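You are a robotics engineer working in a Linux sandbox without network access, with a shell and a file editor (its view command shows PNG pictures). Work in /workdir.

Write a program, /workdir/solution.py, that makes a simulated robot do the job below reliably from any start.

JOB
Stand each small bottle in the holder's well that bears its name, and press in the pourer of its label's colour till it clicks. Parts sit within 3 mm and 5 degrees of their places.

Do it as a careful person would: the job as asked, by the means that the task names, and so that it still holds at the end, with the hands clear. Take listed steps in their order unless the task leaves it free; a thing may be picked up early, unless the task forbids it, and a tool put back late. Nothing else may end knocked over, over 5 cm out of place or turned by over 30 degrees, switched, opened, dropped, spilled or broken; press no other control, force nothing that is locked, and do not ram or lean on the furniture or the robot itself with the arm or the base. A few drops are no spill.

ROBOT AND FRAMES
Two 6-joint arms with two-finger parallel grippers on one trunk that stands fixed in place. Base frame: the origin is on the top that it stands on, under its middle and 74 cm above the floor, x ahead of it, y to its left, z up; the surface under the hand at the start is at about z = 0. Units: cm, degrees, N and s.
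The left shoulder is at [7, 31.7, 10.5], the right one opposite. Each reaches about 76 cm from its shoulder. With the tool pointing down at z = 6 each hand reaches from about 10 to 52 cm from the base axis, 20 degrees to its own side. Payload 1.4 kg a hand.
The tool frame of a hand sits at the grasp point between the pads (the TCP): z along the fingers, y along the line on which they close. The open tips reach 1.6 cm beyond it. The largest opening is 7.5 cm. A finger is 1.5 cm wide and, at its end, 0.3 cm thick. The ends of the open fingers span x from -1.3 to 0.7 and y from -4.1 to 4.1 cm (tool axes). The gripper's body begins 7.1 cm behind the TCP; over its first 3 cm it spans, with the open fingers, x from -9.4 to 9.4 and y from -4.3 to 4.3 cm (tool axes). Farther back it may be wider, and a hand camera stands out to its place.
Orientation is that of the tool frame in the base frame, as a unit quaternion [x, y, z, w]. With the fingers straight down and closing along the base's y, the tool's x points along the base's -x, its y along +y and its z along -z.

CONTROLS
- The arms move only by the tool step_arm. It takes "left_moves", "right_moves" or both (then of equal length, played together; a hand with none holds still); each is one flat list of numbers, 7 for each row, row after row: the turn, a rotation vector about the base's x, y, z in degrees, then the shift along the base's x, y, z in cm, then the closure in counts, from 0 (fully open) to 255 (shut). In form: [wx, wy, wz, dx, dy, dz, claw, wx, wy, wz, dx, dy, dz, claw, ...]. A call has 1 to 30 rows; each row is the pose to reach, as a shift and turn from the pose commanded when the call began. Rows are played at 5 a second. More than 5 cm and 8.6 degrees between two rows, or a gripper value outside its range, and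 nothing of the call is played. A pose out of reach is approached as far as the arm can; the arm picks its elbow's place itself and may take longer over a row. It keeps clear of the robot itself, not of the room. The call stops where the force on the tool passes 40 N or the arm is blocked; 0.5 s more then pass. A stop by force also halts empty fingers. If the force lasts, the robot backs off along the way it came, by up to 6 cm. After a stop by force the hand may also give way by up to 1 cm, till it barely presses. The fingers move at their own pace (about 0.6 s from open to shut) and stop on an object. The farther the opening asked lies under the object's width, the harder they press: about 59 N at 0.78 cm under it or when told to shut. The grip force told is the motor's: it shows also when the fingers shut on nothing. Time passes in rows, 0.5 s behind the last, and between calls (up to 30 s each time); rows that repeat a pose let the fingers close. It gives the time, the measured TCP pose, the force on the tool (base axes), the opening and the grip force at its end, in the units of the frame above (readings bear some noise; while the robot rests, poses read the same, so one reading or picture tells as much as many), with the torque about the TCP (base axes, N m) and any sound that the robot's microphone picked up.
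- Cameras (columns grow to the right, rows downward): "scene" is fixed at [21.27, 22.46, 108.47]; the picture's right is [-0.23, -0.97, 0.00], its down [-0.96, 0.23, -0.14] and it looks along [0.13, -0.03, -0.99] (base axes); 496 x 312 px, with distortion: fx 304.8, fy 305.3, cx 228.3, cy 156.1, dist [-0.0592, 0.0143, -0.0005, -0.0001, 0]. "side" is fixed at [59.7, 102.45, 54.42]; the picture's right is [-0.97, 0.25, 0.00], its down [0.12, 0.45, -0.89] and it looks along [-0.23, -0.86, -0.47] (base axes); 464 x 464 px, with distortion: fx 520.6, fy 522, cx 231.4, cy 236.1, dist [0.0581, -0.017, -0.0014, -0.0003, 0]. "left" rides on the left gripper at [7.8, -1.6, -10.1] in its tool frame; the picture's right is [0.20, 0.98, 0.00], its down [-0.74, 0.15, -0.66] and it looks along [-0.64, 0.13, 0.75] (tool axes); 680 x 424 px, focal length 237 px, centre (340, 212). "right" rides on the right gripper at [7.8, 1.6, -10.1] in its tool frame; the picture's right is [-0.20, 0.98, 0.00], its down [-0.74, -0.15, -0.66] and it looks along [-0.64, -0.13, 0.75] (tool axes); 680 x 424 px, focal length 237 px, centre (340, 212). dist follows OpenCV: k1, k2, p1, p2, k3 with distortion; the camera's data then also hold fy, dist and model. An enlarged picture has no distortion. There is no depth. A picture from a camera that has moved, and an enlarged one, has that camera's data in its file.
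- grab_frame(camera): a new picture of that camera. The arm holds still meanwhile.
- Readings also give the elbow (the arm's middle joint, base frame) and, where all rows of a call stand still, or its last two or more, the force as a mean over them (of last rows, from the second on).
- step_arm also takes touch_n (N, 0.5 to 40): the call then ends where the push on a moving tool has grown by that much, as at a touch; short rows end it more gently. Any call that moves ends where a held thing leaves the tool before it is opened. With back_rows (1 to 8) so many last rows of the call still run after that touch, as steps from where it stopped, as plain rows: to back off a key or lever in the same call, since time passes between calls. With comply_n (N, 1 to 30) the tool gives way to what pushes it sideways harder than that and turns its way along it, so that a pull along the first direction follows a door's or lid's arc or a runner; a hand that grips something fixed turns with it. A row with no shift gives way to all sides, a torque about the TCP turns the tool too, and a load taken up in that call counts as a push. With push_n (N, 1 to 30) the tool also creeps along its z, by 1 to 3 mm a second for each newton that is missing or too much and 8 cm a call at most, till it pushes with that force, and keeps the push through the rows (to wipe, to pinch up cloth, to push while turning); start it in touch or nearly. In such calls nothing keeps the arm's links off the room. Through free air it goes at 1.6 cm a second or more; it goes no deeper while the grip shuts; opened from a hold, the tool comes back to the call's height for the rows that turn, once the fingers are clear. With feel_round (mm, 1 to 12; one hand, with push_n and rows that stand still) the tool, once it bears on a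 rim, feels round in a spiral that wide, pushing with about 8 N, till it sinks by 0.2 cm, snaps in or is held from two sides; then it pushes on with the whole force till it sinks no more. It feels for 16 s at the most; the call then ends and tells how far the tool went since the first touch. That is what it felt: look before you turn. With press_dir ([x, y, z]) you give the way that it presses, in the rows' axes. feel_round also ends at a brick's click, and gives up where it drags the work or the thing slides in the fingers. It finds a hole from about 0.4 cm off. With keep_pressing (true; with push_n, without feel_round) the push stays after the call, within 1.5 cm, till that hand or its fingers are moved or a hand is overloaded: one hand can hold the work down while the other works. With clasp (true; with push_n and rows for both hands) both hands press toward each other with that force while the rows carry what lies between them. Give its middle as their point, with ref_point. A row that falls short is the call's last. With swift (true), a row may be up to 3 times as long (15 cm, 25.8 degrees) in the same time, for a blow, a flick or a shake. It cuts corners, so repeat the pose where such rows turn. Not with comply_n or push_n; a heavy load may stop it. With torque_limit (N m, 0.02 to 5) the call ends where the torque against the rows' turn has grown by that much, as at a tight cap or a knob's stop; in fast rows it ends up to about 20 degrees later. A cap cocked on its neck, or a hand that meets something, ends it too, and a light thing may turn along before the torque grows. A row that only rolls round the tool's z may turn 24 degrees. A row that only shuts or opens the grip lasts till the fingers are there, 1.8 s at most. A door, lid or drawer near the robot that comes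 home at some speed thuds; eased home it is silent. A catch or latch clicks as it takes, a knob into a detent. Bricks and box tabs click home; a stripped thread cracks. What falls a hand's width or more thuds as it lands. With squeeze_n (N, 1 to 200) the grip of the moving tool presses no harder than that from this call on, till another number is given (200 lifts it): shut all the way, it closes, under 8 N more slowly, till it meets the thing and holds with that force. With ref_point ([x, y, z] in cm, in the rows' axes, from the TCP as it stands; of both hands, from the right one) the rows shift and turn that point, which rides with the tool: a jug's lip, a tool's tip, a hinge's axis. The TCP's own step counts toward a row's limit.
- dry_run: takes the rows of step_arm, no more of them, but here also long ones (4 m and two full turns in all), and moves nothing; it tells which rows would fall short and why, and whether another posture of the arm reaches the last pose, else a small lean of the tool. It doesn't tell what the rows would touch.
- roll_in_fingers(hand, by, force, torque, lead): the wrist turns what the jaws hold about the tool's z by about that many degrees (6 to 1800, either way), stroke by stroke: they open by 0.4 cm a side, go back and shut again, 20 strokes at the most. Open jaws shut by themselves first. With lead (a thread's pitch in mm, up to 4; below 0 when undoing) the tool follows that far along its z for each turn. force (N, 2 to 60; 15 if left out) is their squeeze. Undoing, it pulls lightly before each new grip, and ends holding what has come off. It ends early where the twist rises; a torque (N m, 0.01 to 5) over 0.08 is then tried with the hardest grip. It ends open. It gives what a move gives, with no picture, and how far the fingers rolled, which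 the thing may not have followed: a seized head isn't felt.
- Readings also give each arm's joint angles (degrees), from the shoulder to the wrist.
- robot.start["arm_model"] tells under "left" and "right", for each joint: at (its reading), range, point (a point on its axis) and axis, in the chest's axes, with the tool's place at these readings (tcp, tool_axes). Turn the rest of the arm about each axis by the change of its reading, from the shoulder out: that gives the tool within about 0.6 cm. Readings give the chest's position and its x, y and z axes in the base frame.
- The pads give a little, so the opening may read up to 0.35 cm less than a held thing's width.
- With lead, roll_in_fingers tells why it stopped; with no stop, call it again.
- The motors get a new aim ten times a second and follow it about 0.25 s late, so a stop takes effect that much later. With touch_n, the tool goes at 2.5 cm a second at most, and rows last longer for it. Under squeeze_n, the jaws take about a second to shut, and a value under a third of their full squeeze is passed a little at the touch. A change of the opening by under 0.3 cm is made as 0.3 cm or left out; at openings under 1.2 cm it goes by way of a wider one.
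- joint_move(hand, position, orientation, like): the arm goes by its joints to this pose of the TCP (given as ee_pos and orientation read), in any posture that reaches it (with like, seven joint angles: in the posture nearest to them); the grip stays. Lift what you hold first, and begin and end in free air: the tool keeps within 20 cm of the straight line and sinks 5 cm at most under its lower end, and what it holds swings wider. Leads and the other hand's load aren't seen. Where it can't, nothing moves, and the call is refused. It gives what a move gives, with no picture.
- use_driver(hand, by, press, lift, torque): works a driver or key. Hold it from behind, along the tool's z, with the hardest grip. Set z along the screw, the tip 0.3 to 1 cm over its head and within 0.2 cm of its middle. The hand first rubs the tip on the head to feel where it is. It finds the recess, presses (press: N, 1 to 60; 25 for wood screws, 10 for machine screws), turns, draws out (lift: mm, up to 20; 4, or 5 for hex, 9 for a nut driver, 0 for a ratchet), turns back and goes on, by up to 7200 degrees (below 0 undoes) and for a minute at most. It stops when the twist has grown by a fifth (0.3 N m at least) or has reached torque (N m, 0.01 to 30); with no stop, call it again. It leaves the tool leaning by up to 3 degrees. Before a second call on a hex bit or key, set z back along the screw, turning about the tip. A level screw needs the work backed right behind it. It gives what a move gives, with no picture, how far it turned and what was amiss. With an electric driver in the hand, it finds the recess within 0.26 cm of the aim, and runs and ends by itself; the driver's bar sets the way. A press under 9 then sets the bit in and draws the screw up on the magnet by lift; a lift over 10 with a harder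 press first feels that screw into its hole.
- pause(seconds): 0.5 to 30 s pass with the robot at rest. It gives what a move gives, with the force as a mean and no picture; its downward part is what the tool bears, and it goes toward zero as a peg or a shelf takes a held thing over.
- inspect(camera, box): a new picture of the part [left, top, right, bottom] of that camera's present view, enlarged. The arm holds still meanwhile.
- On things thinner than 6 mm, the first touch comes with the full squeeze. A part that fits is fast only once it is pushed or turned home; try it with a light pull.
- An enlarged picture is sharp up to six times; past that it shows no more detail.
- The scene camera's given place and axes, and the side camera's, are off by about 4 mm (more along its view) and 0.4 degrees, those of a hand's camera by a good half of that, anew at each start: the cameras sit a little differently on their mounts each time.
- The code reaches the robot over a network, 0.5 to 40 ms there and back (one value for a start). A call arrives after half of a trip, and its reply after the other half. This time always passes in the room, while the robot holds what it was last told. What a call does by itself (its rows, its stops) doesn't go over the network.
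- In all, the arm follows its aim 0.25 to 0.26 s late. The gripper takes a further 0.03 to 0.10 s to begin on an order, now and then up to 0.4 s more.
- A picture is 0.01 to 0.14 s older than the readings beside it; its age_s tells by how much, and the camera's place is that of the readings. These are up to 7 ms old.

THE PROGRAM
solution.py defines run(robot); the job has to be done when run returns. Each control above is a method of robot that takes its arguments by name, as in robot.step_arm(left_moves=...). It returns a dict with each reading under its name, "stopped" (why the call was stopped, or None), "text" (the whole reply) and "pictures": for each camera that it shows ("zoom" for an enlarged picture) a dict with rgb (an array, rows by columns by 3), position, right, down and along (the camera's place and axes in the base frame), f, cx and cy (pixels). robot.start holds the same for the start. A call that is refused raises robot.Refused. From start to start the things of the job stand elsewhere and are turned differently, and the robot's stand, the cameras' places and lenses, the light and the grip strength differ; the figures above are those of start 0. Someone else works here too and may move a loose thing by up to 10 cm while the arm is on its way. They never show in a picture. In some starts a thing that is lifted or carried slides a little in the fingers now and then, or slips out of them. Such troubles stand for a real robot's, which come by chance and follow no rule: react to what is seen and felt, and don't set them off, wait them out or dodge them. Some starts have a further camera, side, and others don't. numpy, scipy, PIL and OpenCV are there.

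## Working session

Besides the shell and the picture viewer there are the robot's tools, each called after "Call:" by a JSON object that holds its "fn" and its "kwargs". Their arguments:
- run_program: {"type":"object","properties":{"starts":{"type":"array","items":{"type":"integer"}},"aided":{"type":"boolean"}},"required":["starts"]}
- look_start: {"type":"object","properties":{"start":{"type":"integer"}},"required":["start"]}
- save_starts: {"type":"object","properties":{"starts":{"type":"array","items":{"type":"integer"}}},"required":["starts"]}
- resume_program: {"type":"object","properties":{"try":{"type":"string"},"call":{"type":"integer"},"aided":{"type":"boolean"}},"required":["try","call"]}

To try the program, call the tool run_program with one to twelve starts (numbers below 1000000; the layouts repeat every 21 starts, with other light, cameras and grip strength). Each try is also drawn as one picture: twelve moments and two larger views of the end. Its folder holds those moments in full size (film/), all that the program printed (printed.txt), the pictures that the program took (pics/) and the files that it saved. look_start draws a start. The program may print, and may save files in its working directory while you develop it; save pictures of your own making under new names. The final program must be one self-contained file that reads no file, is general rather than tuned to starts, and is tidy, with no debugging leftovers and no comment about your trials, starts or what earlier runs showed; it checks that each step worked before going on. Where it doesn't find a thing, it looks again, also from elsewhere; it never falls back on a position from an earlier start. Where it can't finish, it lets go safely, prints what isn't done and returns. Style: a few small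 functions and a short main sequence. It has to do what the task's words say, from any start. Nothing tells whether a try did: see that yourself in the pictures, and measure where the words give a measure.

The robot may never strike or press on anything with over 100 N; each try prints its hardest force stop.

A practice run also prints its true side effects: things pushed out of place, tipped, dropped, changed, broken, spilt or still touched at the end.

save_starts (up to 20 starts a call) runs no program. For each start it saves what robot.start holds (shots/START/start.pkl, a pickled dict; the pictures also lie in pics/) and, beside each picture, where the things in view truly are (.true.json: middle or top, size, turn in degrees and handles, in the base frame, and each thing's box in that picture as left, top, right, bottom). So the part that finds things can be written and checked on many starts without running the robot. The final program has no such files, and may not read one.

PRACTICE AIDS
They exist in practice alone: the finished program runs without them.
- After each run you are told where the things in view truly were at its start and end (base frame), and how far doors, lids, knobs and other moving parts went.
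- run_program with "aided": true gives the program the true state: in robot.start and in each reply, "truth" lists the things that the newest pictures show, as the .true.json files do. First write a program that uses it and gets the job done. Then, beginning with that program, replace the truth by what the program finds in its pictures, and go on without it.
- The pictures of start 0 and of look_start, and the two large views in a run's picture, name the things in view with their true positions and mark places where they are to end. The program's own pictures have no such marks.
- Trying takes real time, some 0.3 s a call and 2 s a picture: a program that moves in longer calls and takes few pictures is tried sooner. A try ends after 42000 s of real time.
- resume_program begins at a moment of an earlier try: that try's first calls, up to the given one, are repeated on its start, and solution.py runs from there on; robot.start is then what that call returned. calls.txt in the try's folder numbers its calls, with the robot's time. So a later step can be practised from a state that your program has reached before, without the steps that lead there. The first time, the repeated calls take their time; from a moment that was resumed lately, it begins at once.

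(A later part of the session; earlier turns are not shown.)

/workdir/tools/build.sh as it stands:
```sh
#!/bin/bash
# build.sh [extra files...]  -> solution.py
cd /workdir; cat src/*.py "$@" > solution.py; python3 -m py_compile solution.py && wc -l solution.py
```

```bash
cd /workdir; grep -a "^==\|^!!\|^>> set_aside\|^>> stand\|^>> turn\|^>> insert\|^>> press\|^>> back\|snap" runs/051_start181/log.txt | cut -c1-420; diff -r src_044 src | head -120
```

```text
>> back_out
== survey 103s | None block [ 20.2 -21.7  -0. ] 0 | blue bottle [20.3 -3.8  7. ] 0 | orange bottle [26.2 -9.9  7. ] 0 | green bottle [ 32.2 -16.    7. ] 0 | red bottle [ 38.  -22.2   7. ] 0 | blue pourer [20.4 -3.6 13.5] 0 | orange pourer [ 26.  -10.   13.5] 1 | green pourer [ 32.3 -15.9  13.5] 0 | red pourer [ 34.5 -70.    1.5] 90
>> set_aside red pourer
>> insert red pourer
>> press red pourer
801 t=1139.8 n3 held [ 37.88 -22.24  15.82] aim-q [ 0.03  4.34  3.87  4.68 -0.69  0.18] F [ 0.04  0.73 18.18] op 1.4 {'heard': 'snap'}
== end 237s 808 calls
diff -r src_044/d_seeing.py src/d_seeing.py
259,261c259,264
< def spot_bottle(views, colour, places, others):
<     """The bottle of this colour that the views show best at one of the places, and how sure that is."""
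<     found, starts = [(None, 0)], []
---
> def room_at(points, others):
>     return np.min([distance(other, points) for other in others], 0)
> 
> 
> def bottle_poses(views, colour, places, others):
>     """Likely poses of a bottle that stands, lies, or is propped on another thing; each with a spread and a weight."""
263,264c266,267
<     places = places[np.min([distance(other, places + 3.3 * UP) for other in others], 0) > 1.9]
<     for place in likely_places(views, label, colour, places, 3, label[len(label) // 2:]):
---
>     free, aloft = places[room_at(places + 3.3 * UP, others) > 1.9], np.vstack([places + z * UP for z in (4.5, 6, 7.5)])
>     for place in likely_places(views, label, colour, free, 3, label[len(label) // 2:]):
266,271c269,283
<         starts.append((pose(place + in_well * WELL_FLOOR * UP), (1, 1, 0.01, 0.01, 0.01, 0.01), 1))
<     for point in likely_places(views, ball(2.6), colour, places + LYING["bottle"][2, 3] * UP, 2):
<         poses = np.array([pose(point * [1, 1, 0], yaw * UP) @ LYING["bottle"] for yaw in range(0, 360, 6)])
<         best = (match(views, label, colour, poses) + match(views, neck, colour, poses)).argmax()
<         starts.append((poses[best], (1, 1, 0.3, 3, 3, 6), 0.75))
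<     for start, spread, weight in starts:
---
>         yield pose(place + in_well * WELL_FLOOR * UP), (1, 1, 0.01, 0.01, 0.01, 0.01), 1
>     for points, leans, spread, weight in (
>             (free + LYING["bottle"][2, 3] * UP, [90], (1, 1, 0.3, 3, 3, 6), 0.75),
>             (aloft[np.abs(room_at(aloft, others) - 3.5) < 1.5], range(0, 121, 15), (1, 1, 1, 6, 6, 6), 0.35)):
>         for point in likely_places(views, ball(2.6), colour, points, 2):
>             poses = np.array([pose(point, yaw * UP) @ pose(turn=(0, lean, 0)) @ pose(-label.mean(0))
>                               for lean in leans for yaw in range(0, 360, 6)])
>             best = (match(views, label, colour, poses) + match(views, neck, colour, poses)).argmax()
>             yield poses[best], spread, weight
> 
> 
> def spot_bottle(views, colour, places, others):
>     """The bottle of this colour that the views show best at one of the places, and how sure that is."""
>     found = [(None, 0)]
>     for start, spread, weight in bottle_poses(views, colour, places, others):
273c285
<         shares = locate(views, bottle, spread, 1, 0.3)
---
>         shares = locate(views, bottle, spread, 1 + spread[2] / 2, 0.3)
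289c301
<         room = np.min([distance(other, points) for other in others], 0)
---
>         room = room_at(points, others)
diff -r src_044/f_bench.py src/f_bench.py
86c86
<         heading = heading_of(arm, self.holder.pose[:3, 3]) + shift
---
>         heading = heading_of(arm, self.holder.pose[:3, 3]) + arm.side * shift
105c105
<         for shift, farther in ((0, 0), (15, 17), (-15, 10)):
---
>         for shift, farther in ((0, 0), (15, 17), (-15, 10), (-45, 10), (40, 10)):
diff -r src_044/g_moves.py src/g_moves.py
5a6
> SHORTFALL = 0.7  # a thing that stops farther than this from its home has caught on the rim
247,248c248,249
< def feed(bench, host, home, depth, enough):
<     """Lower the load by depth into its home in the host, or till only enough is left, and let go of it.
---
> def feed(bench, host, home, depth):
>     """Lower the load by depth into its home in the host, and let go of it if it has got there.
256c257
<         if lower(arm, start, depth - 0.1, (3, 5, 6, 6)) > depth - enough:
---
>         if lower(arm, start, depth - 0.1, (3, 5, 6, 6)) > depth - SHORTFALL:
260c261
<             if np.hypot(x, y) < 0.9 and z < enough:
---
>             if np.hypot(x, y) < 0.9 and z < SHORTFALL:
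286c287
<     room = np.min([distance(other, spots + UP) for other in others], 0) - size
---
>     room = room_at(spots + UP, others) - size
diff -r src_044/h_job.py src/h_job.py
30c30
<     feed(bench, bench.holder, inv(bench.holder.pose) @ well, HOLDER_TOP - WELL_FLOOR + 0.6, 0.7)
---
>     feed(bench, bench.holder, inv(bench.holder.pose) @ well, HOLDER_TOP - WELL_FLOOR + 0.6)
39c39
<     feed(bench, bottle, SEAT, CORK + 0.4, 1.2)
---
>     feed(bench, bottle, SEAT, CORK + 0.4)
```

```bash
cd /workdir; cp -r src src_052; tools/build.sh; awk 'length>120' solution.py; grep -n "open(\|truth\|pickle\|imwrite" solution.py; cp solution.py v/final_052.py; md5sum solution.py
```

```text
1533 solution.py
b0fba12decaa357f4e6af20f690476fb  solution.py
```

Call:
{"fn": "run_program", "kwargs": {"starts": [187,189,190,191,192,194,195,197,198,199,200,201]}}

```text
start 187: the program ran to its end; ended at 1189 s after 825 calls; force stops 0; side effects: none; picture: runs/052_start187/film.png
truly, at the start (base frame, cm): spiced rum bottle middle [28.0, 12.0, 5.9], turned 135.0 degrees; peach syrup bottle middle [35.3, 3.8, 5.9], turned 42.0 degrees; basil syrup bottle middle [40.1, -4.6, 5.9], turned -82.0 degrees; cacao syrup bottle middle [70.0, -15.4, 5.9], turned 144.0 degrees; blue pourer middle [52.2, -54.4, 1.5], turned 24.0 degrees; orange pourer middle [39.4, -49.8, 1.5], turned -112.0 degrees; green pourer middle [21.7, 3.7, 1.5], turned 112.0 degrees; red pourer middle [16.8, -17.5, 1.5], turned -68.0 degrees; pourer block middle [31.1, -25.5, 1.4], turned -45.0 degrees; leaflet middle [53.4, 11.6, 13.3], turned -37.0 degrees
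truly, at the end (base frame, cm): spiced rum bottle middle [31.0, -7.5, 6.9], turned 117.0 degrees; peach syrup bottle middle [18.1, 14.4, 2.7], turned 151.0 degrees; basil syrup bottle middle [40.1, -4.6, 5.9], turned -82.0 degrees; cacao syrup bottle middle [48.9, -25.6, 6.9], turned 144.0 degrees; blue pourer middle [31.0, -7.5, 14.8], turned 55.0 degrees; orange pourer middle [39.2, -44.1, 1.5], turned -32.0 degrees; green pourer middle [19.9, 3.6, 1.5], turned -121.0 degrees; red pourer middle [49.0, -25.6, 14.8], turned -5.0 degrees; pourer block middle [31.1, -25.5, 1.4], turned -45.0 degrees
Setback: the orange bottle or its place is not seen.
Setback: the orange bottle has moved.
Setback: the orange bottle has moved.
Setback: the orange bottle has moved.
Setback: the orange bottle is not where it was.
Setback: the orange bottle has moved.
Not done: the orange bottle is not in its well.
Not done: the orange pourer has not clicked into its bottle.
Not done: the green bottle is not in its well.
Not done: the green pourer has not clicked into its bottle.

start 189: the program ran to its end; ended at 1498 s after 836 calls; force stops 0; side effects: sp basil pourer on the floor; picture: runs/052_start189/film.png
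truly, at the start (base frame, cm): spiced rum bottle middle [64.8, 38.5, 5.9], turned -44.0 degrees; peach syrup bottle middle [23.2, 47.2, 5.9], turned 101.0 degrees; basil syrup bottle middle [15.1, -2.6, 5.9], turned 103.0 degrees; cacao syrup bottle middle [36.1, 12.8, 5.9], turned -69.0 degrees; blue pourer middle [47.0, 20.4, 1.5], turned 143.0 degrees; orange pourer middle [57.6, 44.7, 1.5], turned 96.0 degrees; green pourer middle [53.9, 42.4, 1.4], turned -153.0 degrees; red pourer middle [44.9, 26.0, 1.5], turned -15.0 degrees; pourer block middle [24.0, 32.5, 1.4], turned -135.0 degrees; leaflet middle [56.0, 5.7, 13.3], turned -138.0 degrees
truly, at the end (base frame, cm): spiced rum bottle middle [42.0, 32.7, 6.9], turned -44.0 degrees; peach syrup bottle middle [35.8, 26.7, 6.9], turned 72.0 degrees; basil syrup bottle middle [29.9, 20.7, 6.9], turned -164.0 degrees; cacao syrup bottle middle [23.8, 14.7, 6.9], turned -137.0 degrees; blue pourer middle [42.0, 32.7, 14.8], turned 31.0 degrees; orange pourer middle [35.9, 26.7, 14.8], turned 31.0 degrees; green pourer middle [-36.6, -52.7, -72.4], turned -15.0 degrees; red pourer middle [23.8, 14.7, 14.8], turned 16.0 degrees; pourer block middle [24.0, 32.5, 1.4], turned -135.0 degrees; leaflet middle [56.0, 5.7, 13.3], turned -138.0 degrees
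Setback: the arm was stopped: stopped in row 18 (left hand): the held thing left the tool; the commanded pose is now the measured one.
Setback: the arm was stopped: stopped in row 7 (left hand): the held thing left the tool; the commanded pose is now the measured one.
Not done: the green pourer has not clicked into its bottle.

start 190: the program ran to its end; ended at 1017 s after 661 calls; force stops 0; side effects: none; picture: runs/052_start190/film.png
truly, at the start (base frame, cm): spiced rum bottle middle [26.5, 12.8, 5.9], turned 95.0 degrees; peach syrup bottle middle [12.1, 6.2, 5.9], turned -68.0 degrees; basil syrup bottle middle [51.5, -9.6, 5.9], turned 152.0 degrees; cacao syrup bottle middle [43.7, -48.4, 5.9], turned 134.0 degrees; blue pourer middle [42.3, -20.3, 5.0], turned 15.0 degrees; orange pourer middle [33.9, 0.8, 1.5], turned 157.0 degrees; green pourer middle [54.5, -47.6, 1.5], turned -156.0 degrees; red pourer middle [34.0, -45.0, 1.5], turned 95.0 degrees; pourer block middle [31.1, -25.5, 1.4], turned -45.0 degrees; leaflet middle [64.2, 0.0, 13.3], turned -43.0 degrees
truly, at the end (base frame, cm): spiced rum bottle middle [31.0, -7.6, 6.9], turned 76.0 degrees; peach syrup bottle middle [36.9, -13.7, 6.9], turned -147.0 degrees; basil syrup bottle middle [43.0, -19.7, 6.9], turned 141.0 degrees; cacao syrup bottle middle [49.0, -25.7, 6.9], turned 156.0 degrees; blue pourer middle [31.0, -7.6, 14.8], turned 44.0 degrees; orange pourer middle [36.9, -13.7, 14.8], turned 97.0 degrees; green pourer middle [42.9, -19.7, 14.8], turned 179.0 degrees; red pourer middle [49.0, -25.6, 14.8], turned 72.0 degrees; pourer block middle [31.1, -25.5, 1.4], turned -45.0 degrees

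start 191: the program ran to its end; ended at 954 s after 703 calls; force stops 0; side effects: none; picture: runs/052_start191/film.png
truly, at the start (base frame, cm): spiced rum bottle middle [66.3, 28.5, 5.9], turned 54.0 degrees; peach syrup bottle middle [63.2, 41.3, 5.9], turned -58.0 degrees; basil syrup bottle middle [42.4, 5.1, 5.9], turned 121.0 degrees; cacao syrup bottle middle [26.9, 36.2, 5.9], turned 122.0 degrees; blue pourer middle [20.2, 21.8, 1.5], turned 86.0 degrees; orange pourer middle [38.4, 41.3, 1.5], turned -124.0 degrees; green pourer middle [23.7, 12.4, 1.5], turned 103.0 degrees; red pourer middle [29.7, -4.7, 1.5], turned -144.0 degrees; pourer block middle [31.1, 25.5, 1.4], turned -135.0 degrees; leaflet middle [63.2, 0.0, 13.3], turned -138.0 degrees
truly, at the end (base frame, cm): spiced rum bottle middle [48.9, 25.6, 6.9], turned 57.0 degrees; peach syrup bottle middle [43.0, 19.6, 6.9], turned -56.0 degrees; basil syrup bottle middle [36.9, 13.6, 6.9], turned 174.0 degrees; cacao syrup bottle middle [30.9, 7.5, 6.9], turned 103.0 degrees; blue pourer middle [48.9, 25.6, 14.8], turned 114.0 degrees; orange pourer middle [43.0, 19.7, 14.8], turned 77.0 degrees; green pourer middle [37.0, 13.6, 14.8], turned -2.0 degrees; red pourer middle [31.0, 7.6, 14.8], turned 40.0 degrees; pourer block middle [31.1, 25.5, 1.4], turned -135.0 degrees

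start 192: the program ran to its end; ended at 969 s after 679 calls; force stops 0; side effects: none; picture: runs/052_start192/film.png
truly, at the start (base frame, cm): spiced rum bottle middle [8.9, 11.7, 5.9], turned -47.0 degrees; peach syrup bottle middle [28.6, 13.6, 5.9], turned 59.0 degrees; basil syrup bottle middle [33.1, -31.5, 5.9], turned 52.0 degrees; cacao syrup bottle middle [41.0, -0.1, 5.9], turned -60.0 degrees; blue pourer middle [44.8, -12.8, 1.5], turned 3.0 degrees; orange pourer middle [14.6, -6.2, 1.5], turned 110.0 degrees; green pourer middle [47.3, -27.5, 1.5], turned -37.0 degrees; red pourer middle [16.0, -25.0, 1.5], turned 122.0 degrees; pourer block middle [21.7, -15.4, 1.4], turned -46.0 degrees; leaflet middle [56.7, 9.9, 13.3], turned -53.0 degrees
truly, at the end (base frame, cm): spiced rum bottle middle [23.9, -0.5, 6.9], turned -117.0 degrees; peach syrup bottle middle [29.9, -6.6, 6.9], turned 113.0 degrees; basil syrup bottle middle [35.9, -12.6, 6.9], turned 40.0 degrees; cacao syrup bottle middle [41.9, -18.5, 6.9], turned -62.0 degrees; blue pourer middle [24.0, -0.5, 14.8], turned 46.0 degrees; orange pourer middle [29.9, -6.5, 14.8], turned 63.0 degrees; green pourer middle [35.9, -12.5, 14.8], turned 42.0 degrees; red pourer middle [42.0, -18.5, 14.8], turned 41.0 degrees; pourer block middle [21.7, -15.4, 1.4], turned -46.0 degrees

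start 194: the program ran to its end; ended at 840 s after 586 calls; force stops 0; side effects: none; picture: runs/052_start194/film.png
truly, at the start (base frame, cm): spiced rum bottle middle [18.5, 5.9, 5.9], turned 84.0 degrees; peach syrup bottle middle [28.9, 9.9, 5.9], turned -102.0 degrees; basil syrup bottle middle [60.7, -45.5, 5.9], turned 44.0 degrees; cacao syrup bottle middle [52.5, -38.8, 5.9], turned -154.0 degrees; blue pourer middle [44.7, -9.8, 1.5], turned 174.0 degrees; orange pourer middle [54.1, -14.6, 1.5], turned -162.0 degrees; green pourer middle [32.7, -33.8, 1.5], turned -149.0 degrees; red pourer middle [37.7, 0.4, 1.5], turned -140.0 degrees; pourer block middle [31.1, -25.5, 1.4], turned -45.0 degrees; leaflet middle [64.4, -2.0, 13.3], turned -45.0 degrees
truly, at the end (base frame, cm): spiced rum bottle middle [30.9, -7.7, 6.9], turned 50.0 degrees; peach syrup bottle middle [36.9, -13.6, 6.9], turned -175.0 degrees; basil syrup bottle middle [42.9, -19.7, 6.9], turned 90.0 degrees; cacao syrup bottle middle [49.0, -25.6, 6.9], turned -160.0 degrees; blue pourer middle [30.9, -7.6, 14.8], turned 104.0 degrees; orange pourer middle [36.9, -13.6, 14.8], turned 115.0 degrees; green pourer middle [42.9, -19.6, 14.8], turned 83.0 degrees; red pourer middle [49.0, -25.6, 14.8], turned 51.0 degrees; pourer block middle [31.1, -25.5, 1.4], turned -45.0 degrees

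start 195: the program ran to its end; ended at 1048 s after 708 calls; force stops 0; side effects: none; picture: runs/052_start195/film.png
truly, at the start (base frame, cm): spiced rum bottle middle [38.4, -3.9, 5.9], turned -27.0 degrees; peach syrup bottle middle [21.1, -31.4, 5.9], turned 154.0 degrees; basil syrup bottle middle [61.9, -34.4, 5.9], turned -52.0 degrees; cacao syrup bottle middle [56.6, -46.0, 5.9], turned -107.0 degrees; blue pourer middle [28.7, -44.0, 1.5], turned 28.0 degrees; orange pourer middle [43.3, -11.8, 1.5], turned 25.0 degrees; green pourer middle [14.7, -16.5, 1.5], turned 14.0 degrees; red pourer middle [29.5, -7.6, 3.1], turned -38.0 degrees; pourer block middle [31.1, -25.5, 1.4], turned -45.0 degrees; leaflet middle [55.4, 9.1, 13.3], turned -51.0 degrees
truly, at the end (base frame, cm): spiced rum bottle middle [30.9, -7.7, 6.9], turned -15.0 degrees; peach syrup bottle middle [37.0, -13.7, 6.9], turned 169.0 degrees; basil syrup bottle middle [43.0, -19.7, 6.9], turned 2.0 degrees; cacao syrup bottle middle [48.9, -25.6, 6.9], turned -110.0 degrees; blue pourer middle [30.9, -7.6, 14.8], turned 156.0 degrees; orange pourer middle [37.0, -13.6, 14.8], turned 98.0 degrees; green pourer middle [43.1, -19.6, 14.8], turned 38.0 degrees; red pourer middle [48.9, -25.6, 14.8], turned -157.0 degrees; pourer block middle [31.1, -25.5, 1.4], turned -45.0 degrees
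Setback: the green pourer is not where it was.

start 197: the program ran to its end; ended at 985 s after 787 calls; force stops 0; side effects: none; picture: runs/052_start197/film.png
truly, at the start (base frame, cm): spiced rum bottle middle [28.6, 9.2, 5.9], turned -154.0 degrees; peach syrup bottle middle [14.0, -7.0, 5.9], turned 62.0 degrees; basil syrup bottle middle [50.7, -20.7, 5.9], turned -147.0 degrees; cacao syrup bottle middle [59.1, -33.0, 5.9], turned -139.0 degrees; blue pourer middle [13.2, -21.7, 1.5], turned -129.0 degrees; orange pourer middle [42.6, -17.0, 1.5], turned -161.0 degrees; green pourer middle [16.2, -40.1, 1.5], turned -139.0 degrees; red pourer middle [31.6, -6.7, 1.5], turned 10.0 degrees; pourer block middle [27.6, -29.0, 1.4], turned -45.0 degrees; leaflet middle [61.8, -4.0, 13.3], turned -56.0 degrees
truly, at the end (base frame, cm): spiced rum bottle middle [27.5, -11.2, 6.9], turned -162.0 degrees; peach syrup bottle middle [33.4, -17.1, 6.9], turned -20.0 degrees; basil syrup bottle middle [39.5, -23.2, 6.9], turned -168.0 degrees; cacao syrup bottle middle [45.4, -29.2, 6.9], turned -153.0 degrees; blue pourer middle [27.5, -11.1, 14.8], turned 72.0 degrees; orange pourer middle [33.4, -17.1, 14.8], turned 113.0 degrees; green pourer middle [39.5, -23.2, 14.8], turned 6.0 degrees; red pourer middle [45.5, -29.2, 14.8], turned 2.0 degrees; pourer block middle [27.6, -29.0, 1.4], turned -45.0 degrees
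Setback: the orange pourer has moved.

start 198: the program ran to its end; ended at 823 s after 523 calls; force stops 0; side effects: none; picture: runs/052_start198/film.png
truly, at the start (base frame, cm): spiced rum bottle middle [10.3, -11.0, 5.9], turned -21.0 degrees; peach syrup bottle middle [10.7, 4.5, 5.9], turned 133.0 degrees; basil syrup bottle middle [29.3, -51.9, 5.9], turned -134.0 degrees; cacao syrup bottle middle [49.4, -20.6, 5.9], turned 121.0 degrees; blue pourer middle [48.8, -39.3, 1.5], turned -24.0 degrees; orange pourer middle [25.1, 2.7, 1.5], turned -127.0 degrees; green pourer middle [36.8, -7.4, 1.5], turned 35.0 degrees; red pourer middle [17.9, -36.9, 1.5], turned 163.0 degrees; pourer block middle [24.0, -25.5, 1.4], turned -45.0 degrees; leaflet middle [58.2, -8.3, 13.3], turned -45.0 degrees
truly, at the end (base frame, cm): spiced rum bottle middle [23.9, -7.6, 6.9], turned -9.0 degrees; peach syrup bottle middle [29.8, -13.6, 6.9], turned 63.0 degrees; basil syrup bottle middle [35.9, -19.6, 6.9], turned -107.0 degrees; cacao syrup bottle middle [41.8, -25.6, 6.9], turned 70.0 degrees; blue pourer middle [23.9, -7.6, 14.8], turned 118.0 degrees; orange pourer middle [29.8, -13.6, 14.8], turned 110.0 degrees; green pourer middle [35.9, -19.6, 14.8], turned 10.0 degrees; red pourer middle [41.8, -25.6, 14.8], turned 89.0 degrees; pourer block middle [24.0, -25.5, 1.4], turned -45.0 degrees; leaflet middle [58.2, -8.3, 13.3], turned -45.0 degrees

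start 199: the program did not end by itself; ended at 185 s after 98 calls; force stops 0; side effects: none; picture: runs/052_start199/film.png
truly, at the start (base frame, cm): spiced rum bottle middle [20.4, 13.8, 5.9], turned -57.0 degrees; peach syrup bottle middle [15.6, -20.8, 5.9], turned -127.0 degrees; basil syrup bottle middle [63.1, -20.7, 5.9], turned -149.0 degrees; cacao syrup bottle middle [54.0, -17.4, 5.9], turned -35.0 degrees; blue pourer middle [39.2, -16.1, 5.0], turned 89.0 degrees; orange pourer middle [32.7, 0.5, 1.5], turned -163.0 degrees; green pourer middle [25.8, -13.3, 1.5], turned 38.0 degrees; red pourer middle [43.7, -37.9, 1.5], turned 125.0 degrees; pourer block middle [27.6, -21.9, 1.4], turned -45.0 degrees; leaflet middle [58.5, 7.6, 13.3], turned -47.0 degrees
truly, at the end (base frame, cm): spiced rum bottle middle [20.4, 13.8, 5.9], turned -57.0 degrees; peach syrup bottle middle [15.6, -20.8, 5.9], turned -127.0 degrees; basil syrup bottle middle [63.1, -20.7, 5.9], turned -149.0 degrees; cacao syrup bottle middle [54.0, -17.4, 5.9], turned -35.0 degrees; blue pourer middle [35.1, -40.1, 1.5], turned 169.0 degrees; orange pourer middle [32.7, 0.5, 1.5], turned -163.0 degrees; green pourer middle [25.8, -13.3, 1.5], turned 39.0 degrees; red pourer middle [43.7, -37.9, 1.5], turned 125.0 degrees; pourer block middle [27.6, -21.9, 1.4], turned -45.0 degrees; leaflet middle [58.5, 7.6, 13.3], turned -47.0 degrees

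start 200: the program ran to its end; ended at 817 s after 630 calls; force stops 0; side effects: none; picture: runs/052_start200/film.png
truly, at the start (base frame, cm): spiced rum bottle middle [18.4, 13.6, 5.9], turned -168.0 degrees; peach syrup bottle middle [35.6, 1.8, 5.9], turned 30.0 degrees; basil syrup bottle middle [57.2, -17.8, 5.9], turned -129.0 degrees; cacao syrup bottle middle [59.5, -48.4, 5.9], turned -54.0 degrees; blue pourer middle [46.5, -8.1, 1.5], turned 92.0 degrees; orange pourer middle [36.5, -41.1, 1.5], turned -155.0 degrees; green pourer middle [25.2, -32.0, 1.5], turned 160.0 degrees; red pourer middle [19.2, -8.6, 1.5], turned 5.0 degrees; pourer block middle [31.1, -25.5, 1.4], turned -45.0 degrees; leaflet middle [63.2, 1.3, 13.3], turned -39.0 degrees
truly, at the end (base frame, cm): spiced rum bottle middle [30.9, -7.7, 6.9], turned 151.0 degrees; peach syrup bottle middle [36.9, -13.7, 6.9], turned -26.0 degrees; basil syrup bottle middle [43.0, -19.6, 6.9], turned -163.0 degrees; cacao syrup bottle middle [48.9, -25.7, 6.9], turned 11.0 degrees; blue pourer middle [30.9, -7.7, 14.8], turned 15.0 degrees; orange pourer middle [37.0, -13.7, 14.8], turned 14.0 degrees; green pourer middle [42.9, -19.6, 14.8], turned 128.0 degrees; red pourer middle [49.0, -25.6, 14.8], turned 44.0 degrees; pourer block middle [31.1, -25.5, 1.4], turned -45.0 degrees

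start 201: the program ran to its end; ended at 965 s after 576 calls; force stops 0; side effects: none; picture: runs/052_start201/film.png
truly, at the start (base frame, cm): spiced rum bottle middle [11.8, 3.4, 5.9], turned 132.0 degrees; peach syrup bottle middle [27.0, 14.9, 5.9], turned 109.0 degrees; basil syrup bottle middle [33.6, 5.8, 5.9], turned 129.0 degrees; cacao syrup bottle middle [33.0, -31.6, 5.9], turned -174.0 degrees; blue pourer middle [35.6, -12.0, 5.0], turned 163.0 degrees; orange pourer middle [48.2, -16.2, 1.5], turned 31.0 degrees; green pourer middle [49.7, -30.3, 1.5], turned 130.0 degrees; red pourer middle [11.1, -7.5, 1.5], turned 128.0 degrees; pourer block middle [24.0, -18.4, 1.4], turned -45.0 degrees; leaflet middle [57.5, 6.5, 13.3], turned -54.0 degrees
truly, at the end (base frame, cm): spiced rum bottle middle [23.9, -0.5, 6.9], turned 71.0 degrees; peach syrup bottle middle [29.8, -6.5, 6.9], turned 36.0 degrees; basil syrup bottle middle [35.9, -12.5, 6.9], turned 117.0 degrees; cacao syrup bottle middle [41.9, -18.5, 6.9], turned 172.0 degrees; blue pourer middle [23.9, -0.5, 14.8], turned 83.0 degrees; orange pourer middle [29.9, -6.4, 14.8], turned 71.0 degrees; green pourer middle [35.8, -12.5, 14.8], turned 168.0 degrees; red pourer middle [42.0, -18.5, 14.8], turned 21.0 degrees; pourer block middle [24.0, -18.4, 1.4], turned -45.0 degrees
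```

```bash
cd /workdir; r=runs/052_start199; ls -la --time-style=full-iso $r | head; cat $r/printed.txt; tail -25 $r/calls.txt | tr '\n' ';'; echo; ls -la --time-style=full-iso $r/pics | tail -6; for d in runs/052_*; do echo $d $(stat -c '%y' $d/solution.py | cut -c12-19) $(stat -c '%y' $d/calls.txt | cut -c12-19) $(ls -t --time-style=full-iso -l $d/pics | sed -n 2p | awk '{print $7}' | cut -c1-8) $(ls -tr --time-style=full-iso -l $d/pics | sed -n 2p | awk '{print $7}' | cut -c1-8); done; free -m; dmesg 2>/dev/null | tail -5
```

```text
total 1768
drwxr-xr-x   4 agent agent    4096 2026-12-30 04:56:45.167243509 +0000 .
drwxr-xr-x 101 agent agent    4096 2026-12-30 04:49:30.155225161 +0000 ..
-rw-r--r--   1 agent agent    1934 1970-01-01 00:00:00.000000000 +0000 calls.txt
drwxr-xr-x   2 agent agent    4096 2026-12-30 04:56:45.000216199 +0000 film
-rw-r--r--   1 agent agent 1709430 1970-01-01 00:00:00.000000000 +0000 film.png
drwxr-xr-x   2 agent agent    4096 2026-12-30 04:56:39.023243250 +0000 pics
-rw-r--r--   1 agent agent       0 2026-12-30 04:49:28.349061382 +0000 printed.txt
-rw-r--r--   1 agent agent   77639 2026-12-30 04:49:27.979133328 +0000 solution.py
74 147.1 s step_arm;75 153.5 s step_arm;76 153.5 s grab_frame;77 153.5 s inspect;78 155.3 s step_arm;79 157.3 s step_arm;80 159.2 s step_arm;81 160.3 s step_arm;82 162.0 s step_arm;83 164.2 s step_arm;84 164.2 s grab_frame;85 164.2 s inspect;86 164.6 s grab_frame;87 164.7 s inspect;88 170.4 s step_arm;89 177.0 s step_arm;90 178.2 s step_arm;91 178.2 s grab_frame;92 178.2 s inspect;93 178.7 s grab_frame;94 178.7 s inspect;95 182.2 s step_arm;96 184.8 s step_arm;97 184.8 s grab_frame;98 184.8 s inspect;
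-rw-r--r-- 1 agent agent    198 1970-01-01 00:00:00.000000000 +0000 111_zoom.json
-rw-r--r-- 1 agent agent 300560 1970-01-01 00:00:00.000000000 +0000 111_zoom.png
-rw-r--r-- 1 agent agent    197 1970-01-01 00:00:00.000000000 +0000 114_right.json
-rw-r--r-- 1 agent agent 367385 1970-01-01 00:00:00.000000000 +0000 114_right.png
-rw-r--r-- 1 agent agent    199 1970-01-01 00:00:00.000000000 +0000 115_zoom.json
-rw-r--r-- 1 agent agent 301037 1970-01-01 00:00:00.000000000 +0000 115_zoom.png
runs/052_start187 04:49:02 00:00:00 00:00:00 00:00:00
runs/052_start189 04:49:02 00:00:00 00:00:00 00:00:00
runs/052_start190 04:49:01 00:00:00 00:00:00 00:00:00
runs/052_start191 04:49:01 00:00:00 00:00:00 00:00:00
runs/052_start192 04:49:14 00:00:00 00:00:00 00:00:00
runs/052_start194 04:49:12 00:00:00 00:00:00 00:00:00
runs/052_start195 04:49:29 00:00:00 00:00:00 00:00:00
runs/052_start197 04:49:25 00:00:00 00:00:00 00:00:00
runs/052_start198 04:49:30 00:00:00 00:00:00 00:00:00
runs/052_start199 04:49:27 00:00:00 00:00:00 00:00:00
runs/052_start200 04:49:14 00:00:00 00:00:00 00:00:00
runs/052_start201 04:49:11 00:00:00 00:00:00 00:00:00
               total        used        free      shared  buff/cache   available
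Mem:            3987         421        3390          13         438        3565
Swap:              0           0           0
```

View /workdir/runs/052_start187/film.png

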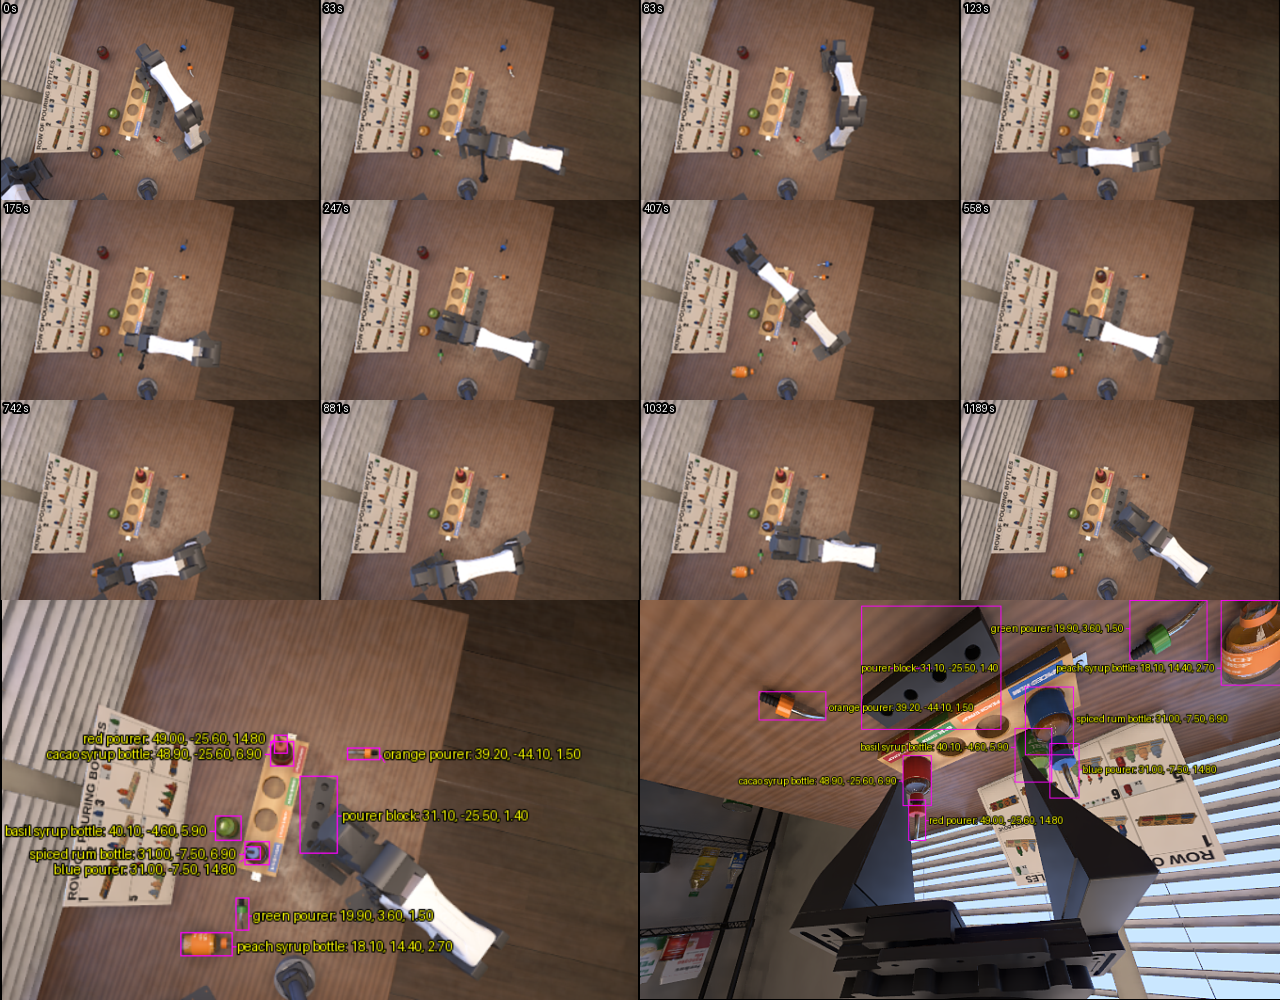

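```bash
cd /workdir; ls; ls runs | tail -30; wc -l src/*.py solution.py; cmp solution.py v/final_052.py; free -m
```

```text
__pycache__
exp
pics
runs
shots
solution.py
src
src_033
src_035
src_040
src_044
src_052
start0
tools
v
046_start162
046_start165
046_start169
048_start162
049_start162
050_start174
050_start176
050_start177
050_start178
050_start179
050_start180
050_start181
050_start182
050_start183
050_start184
050_start185
050_start186
051_start181
052_start187
052_start189
052_start190
052_start191
052_start192
052_start194
052_start195
052_start197
052_start198
052_start199
052_start200
052_start201
    88 src/a_geometry.py
   108 src/b_things.py
   293 src/c_arm.py
   325 src/d_seeing.py
   128 src/e_looking.py
   117 src/f_bench.py
   296 src/g_moves.py
   178 src/h_job.py
  1533 solution.py
  3066 total
               total        used        free      shared  buff/cache   available
Mem:            3987         335        3715          13         120        3651
Swap:              0           0           0
```

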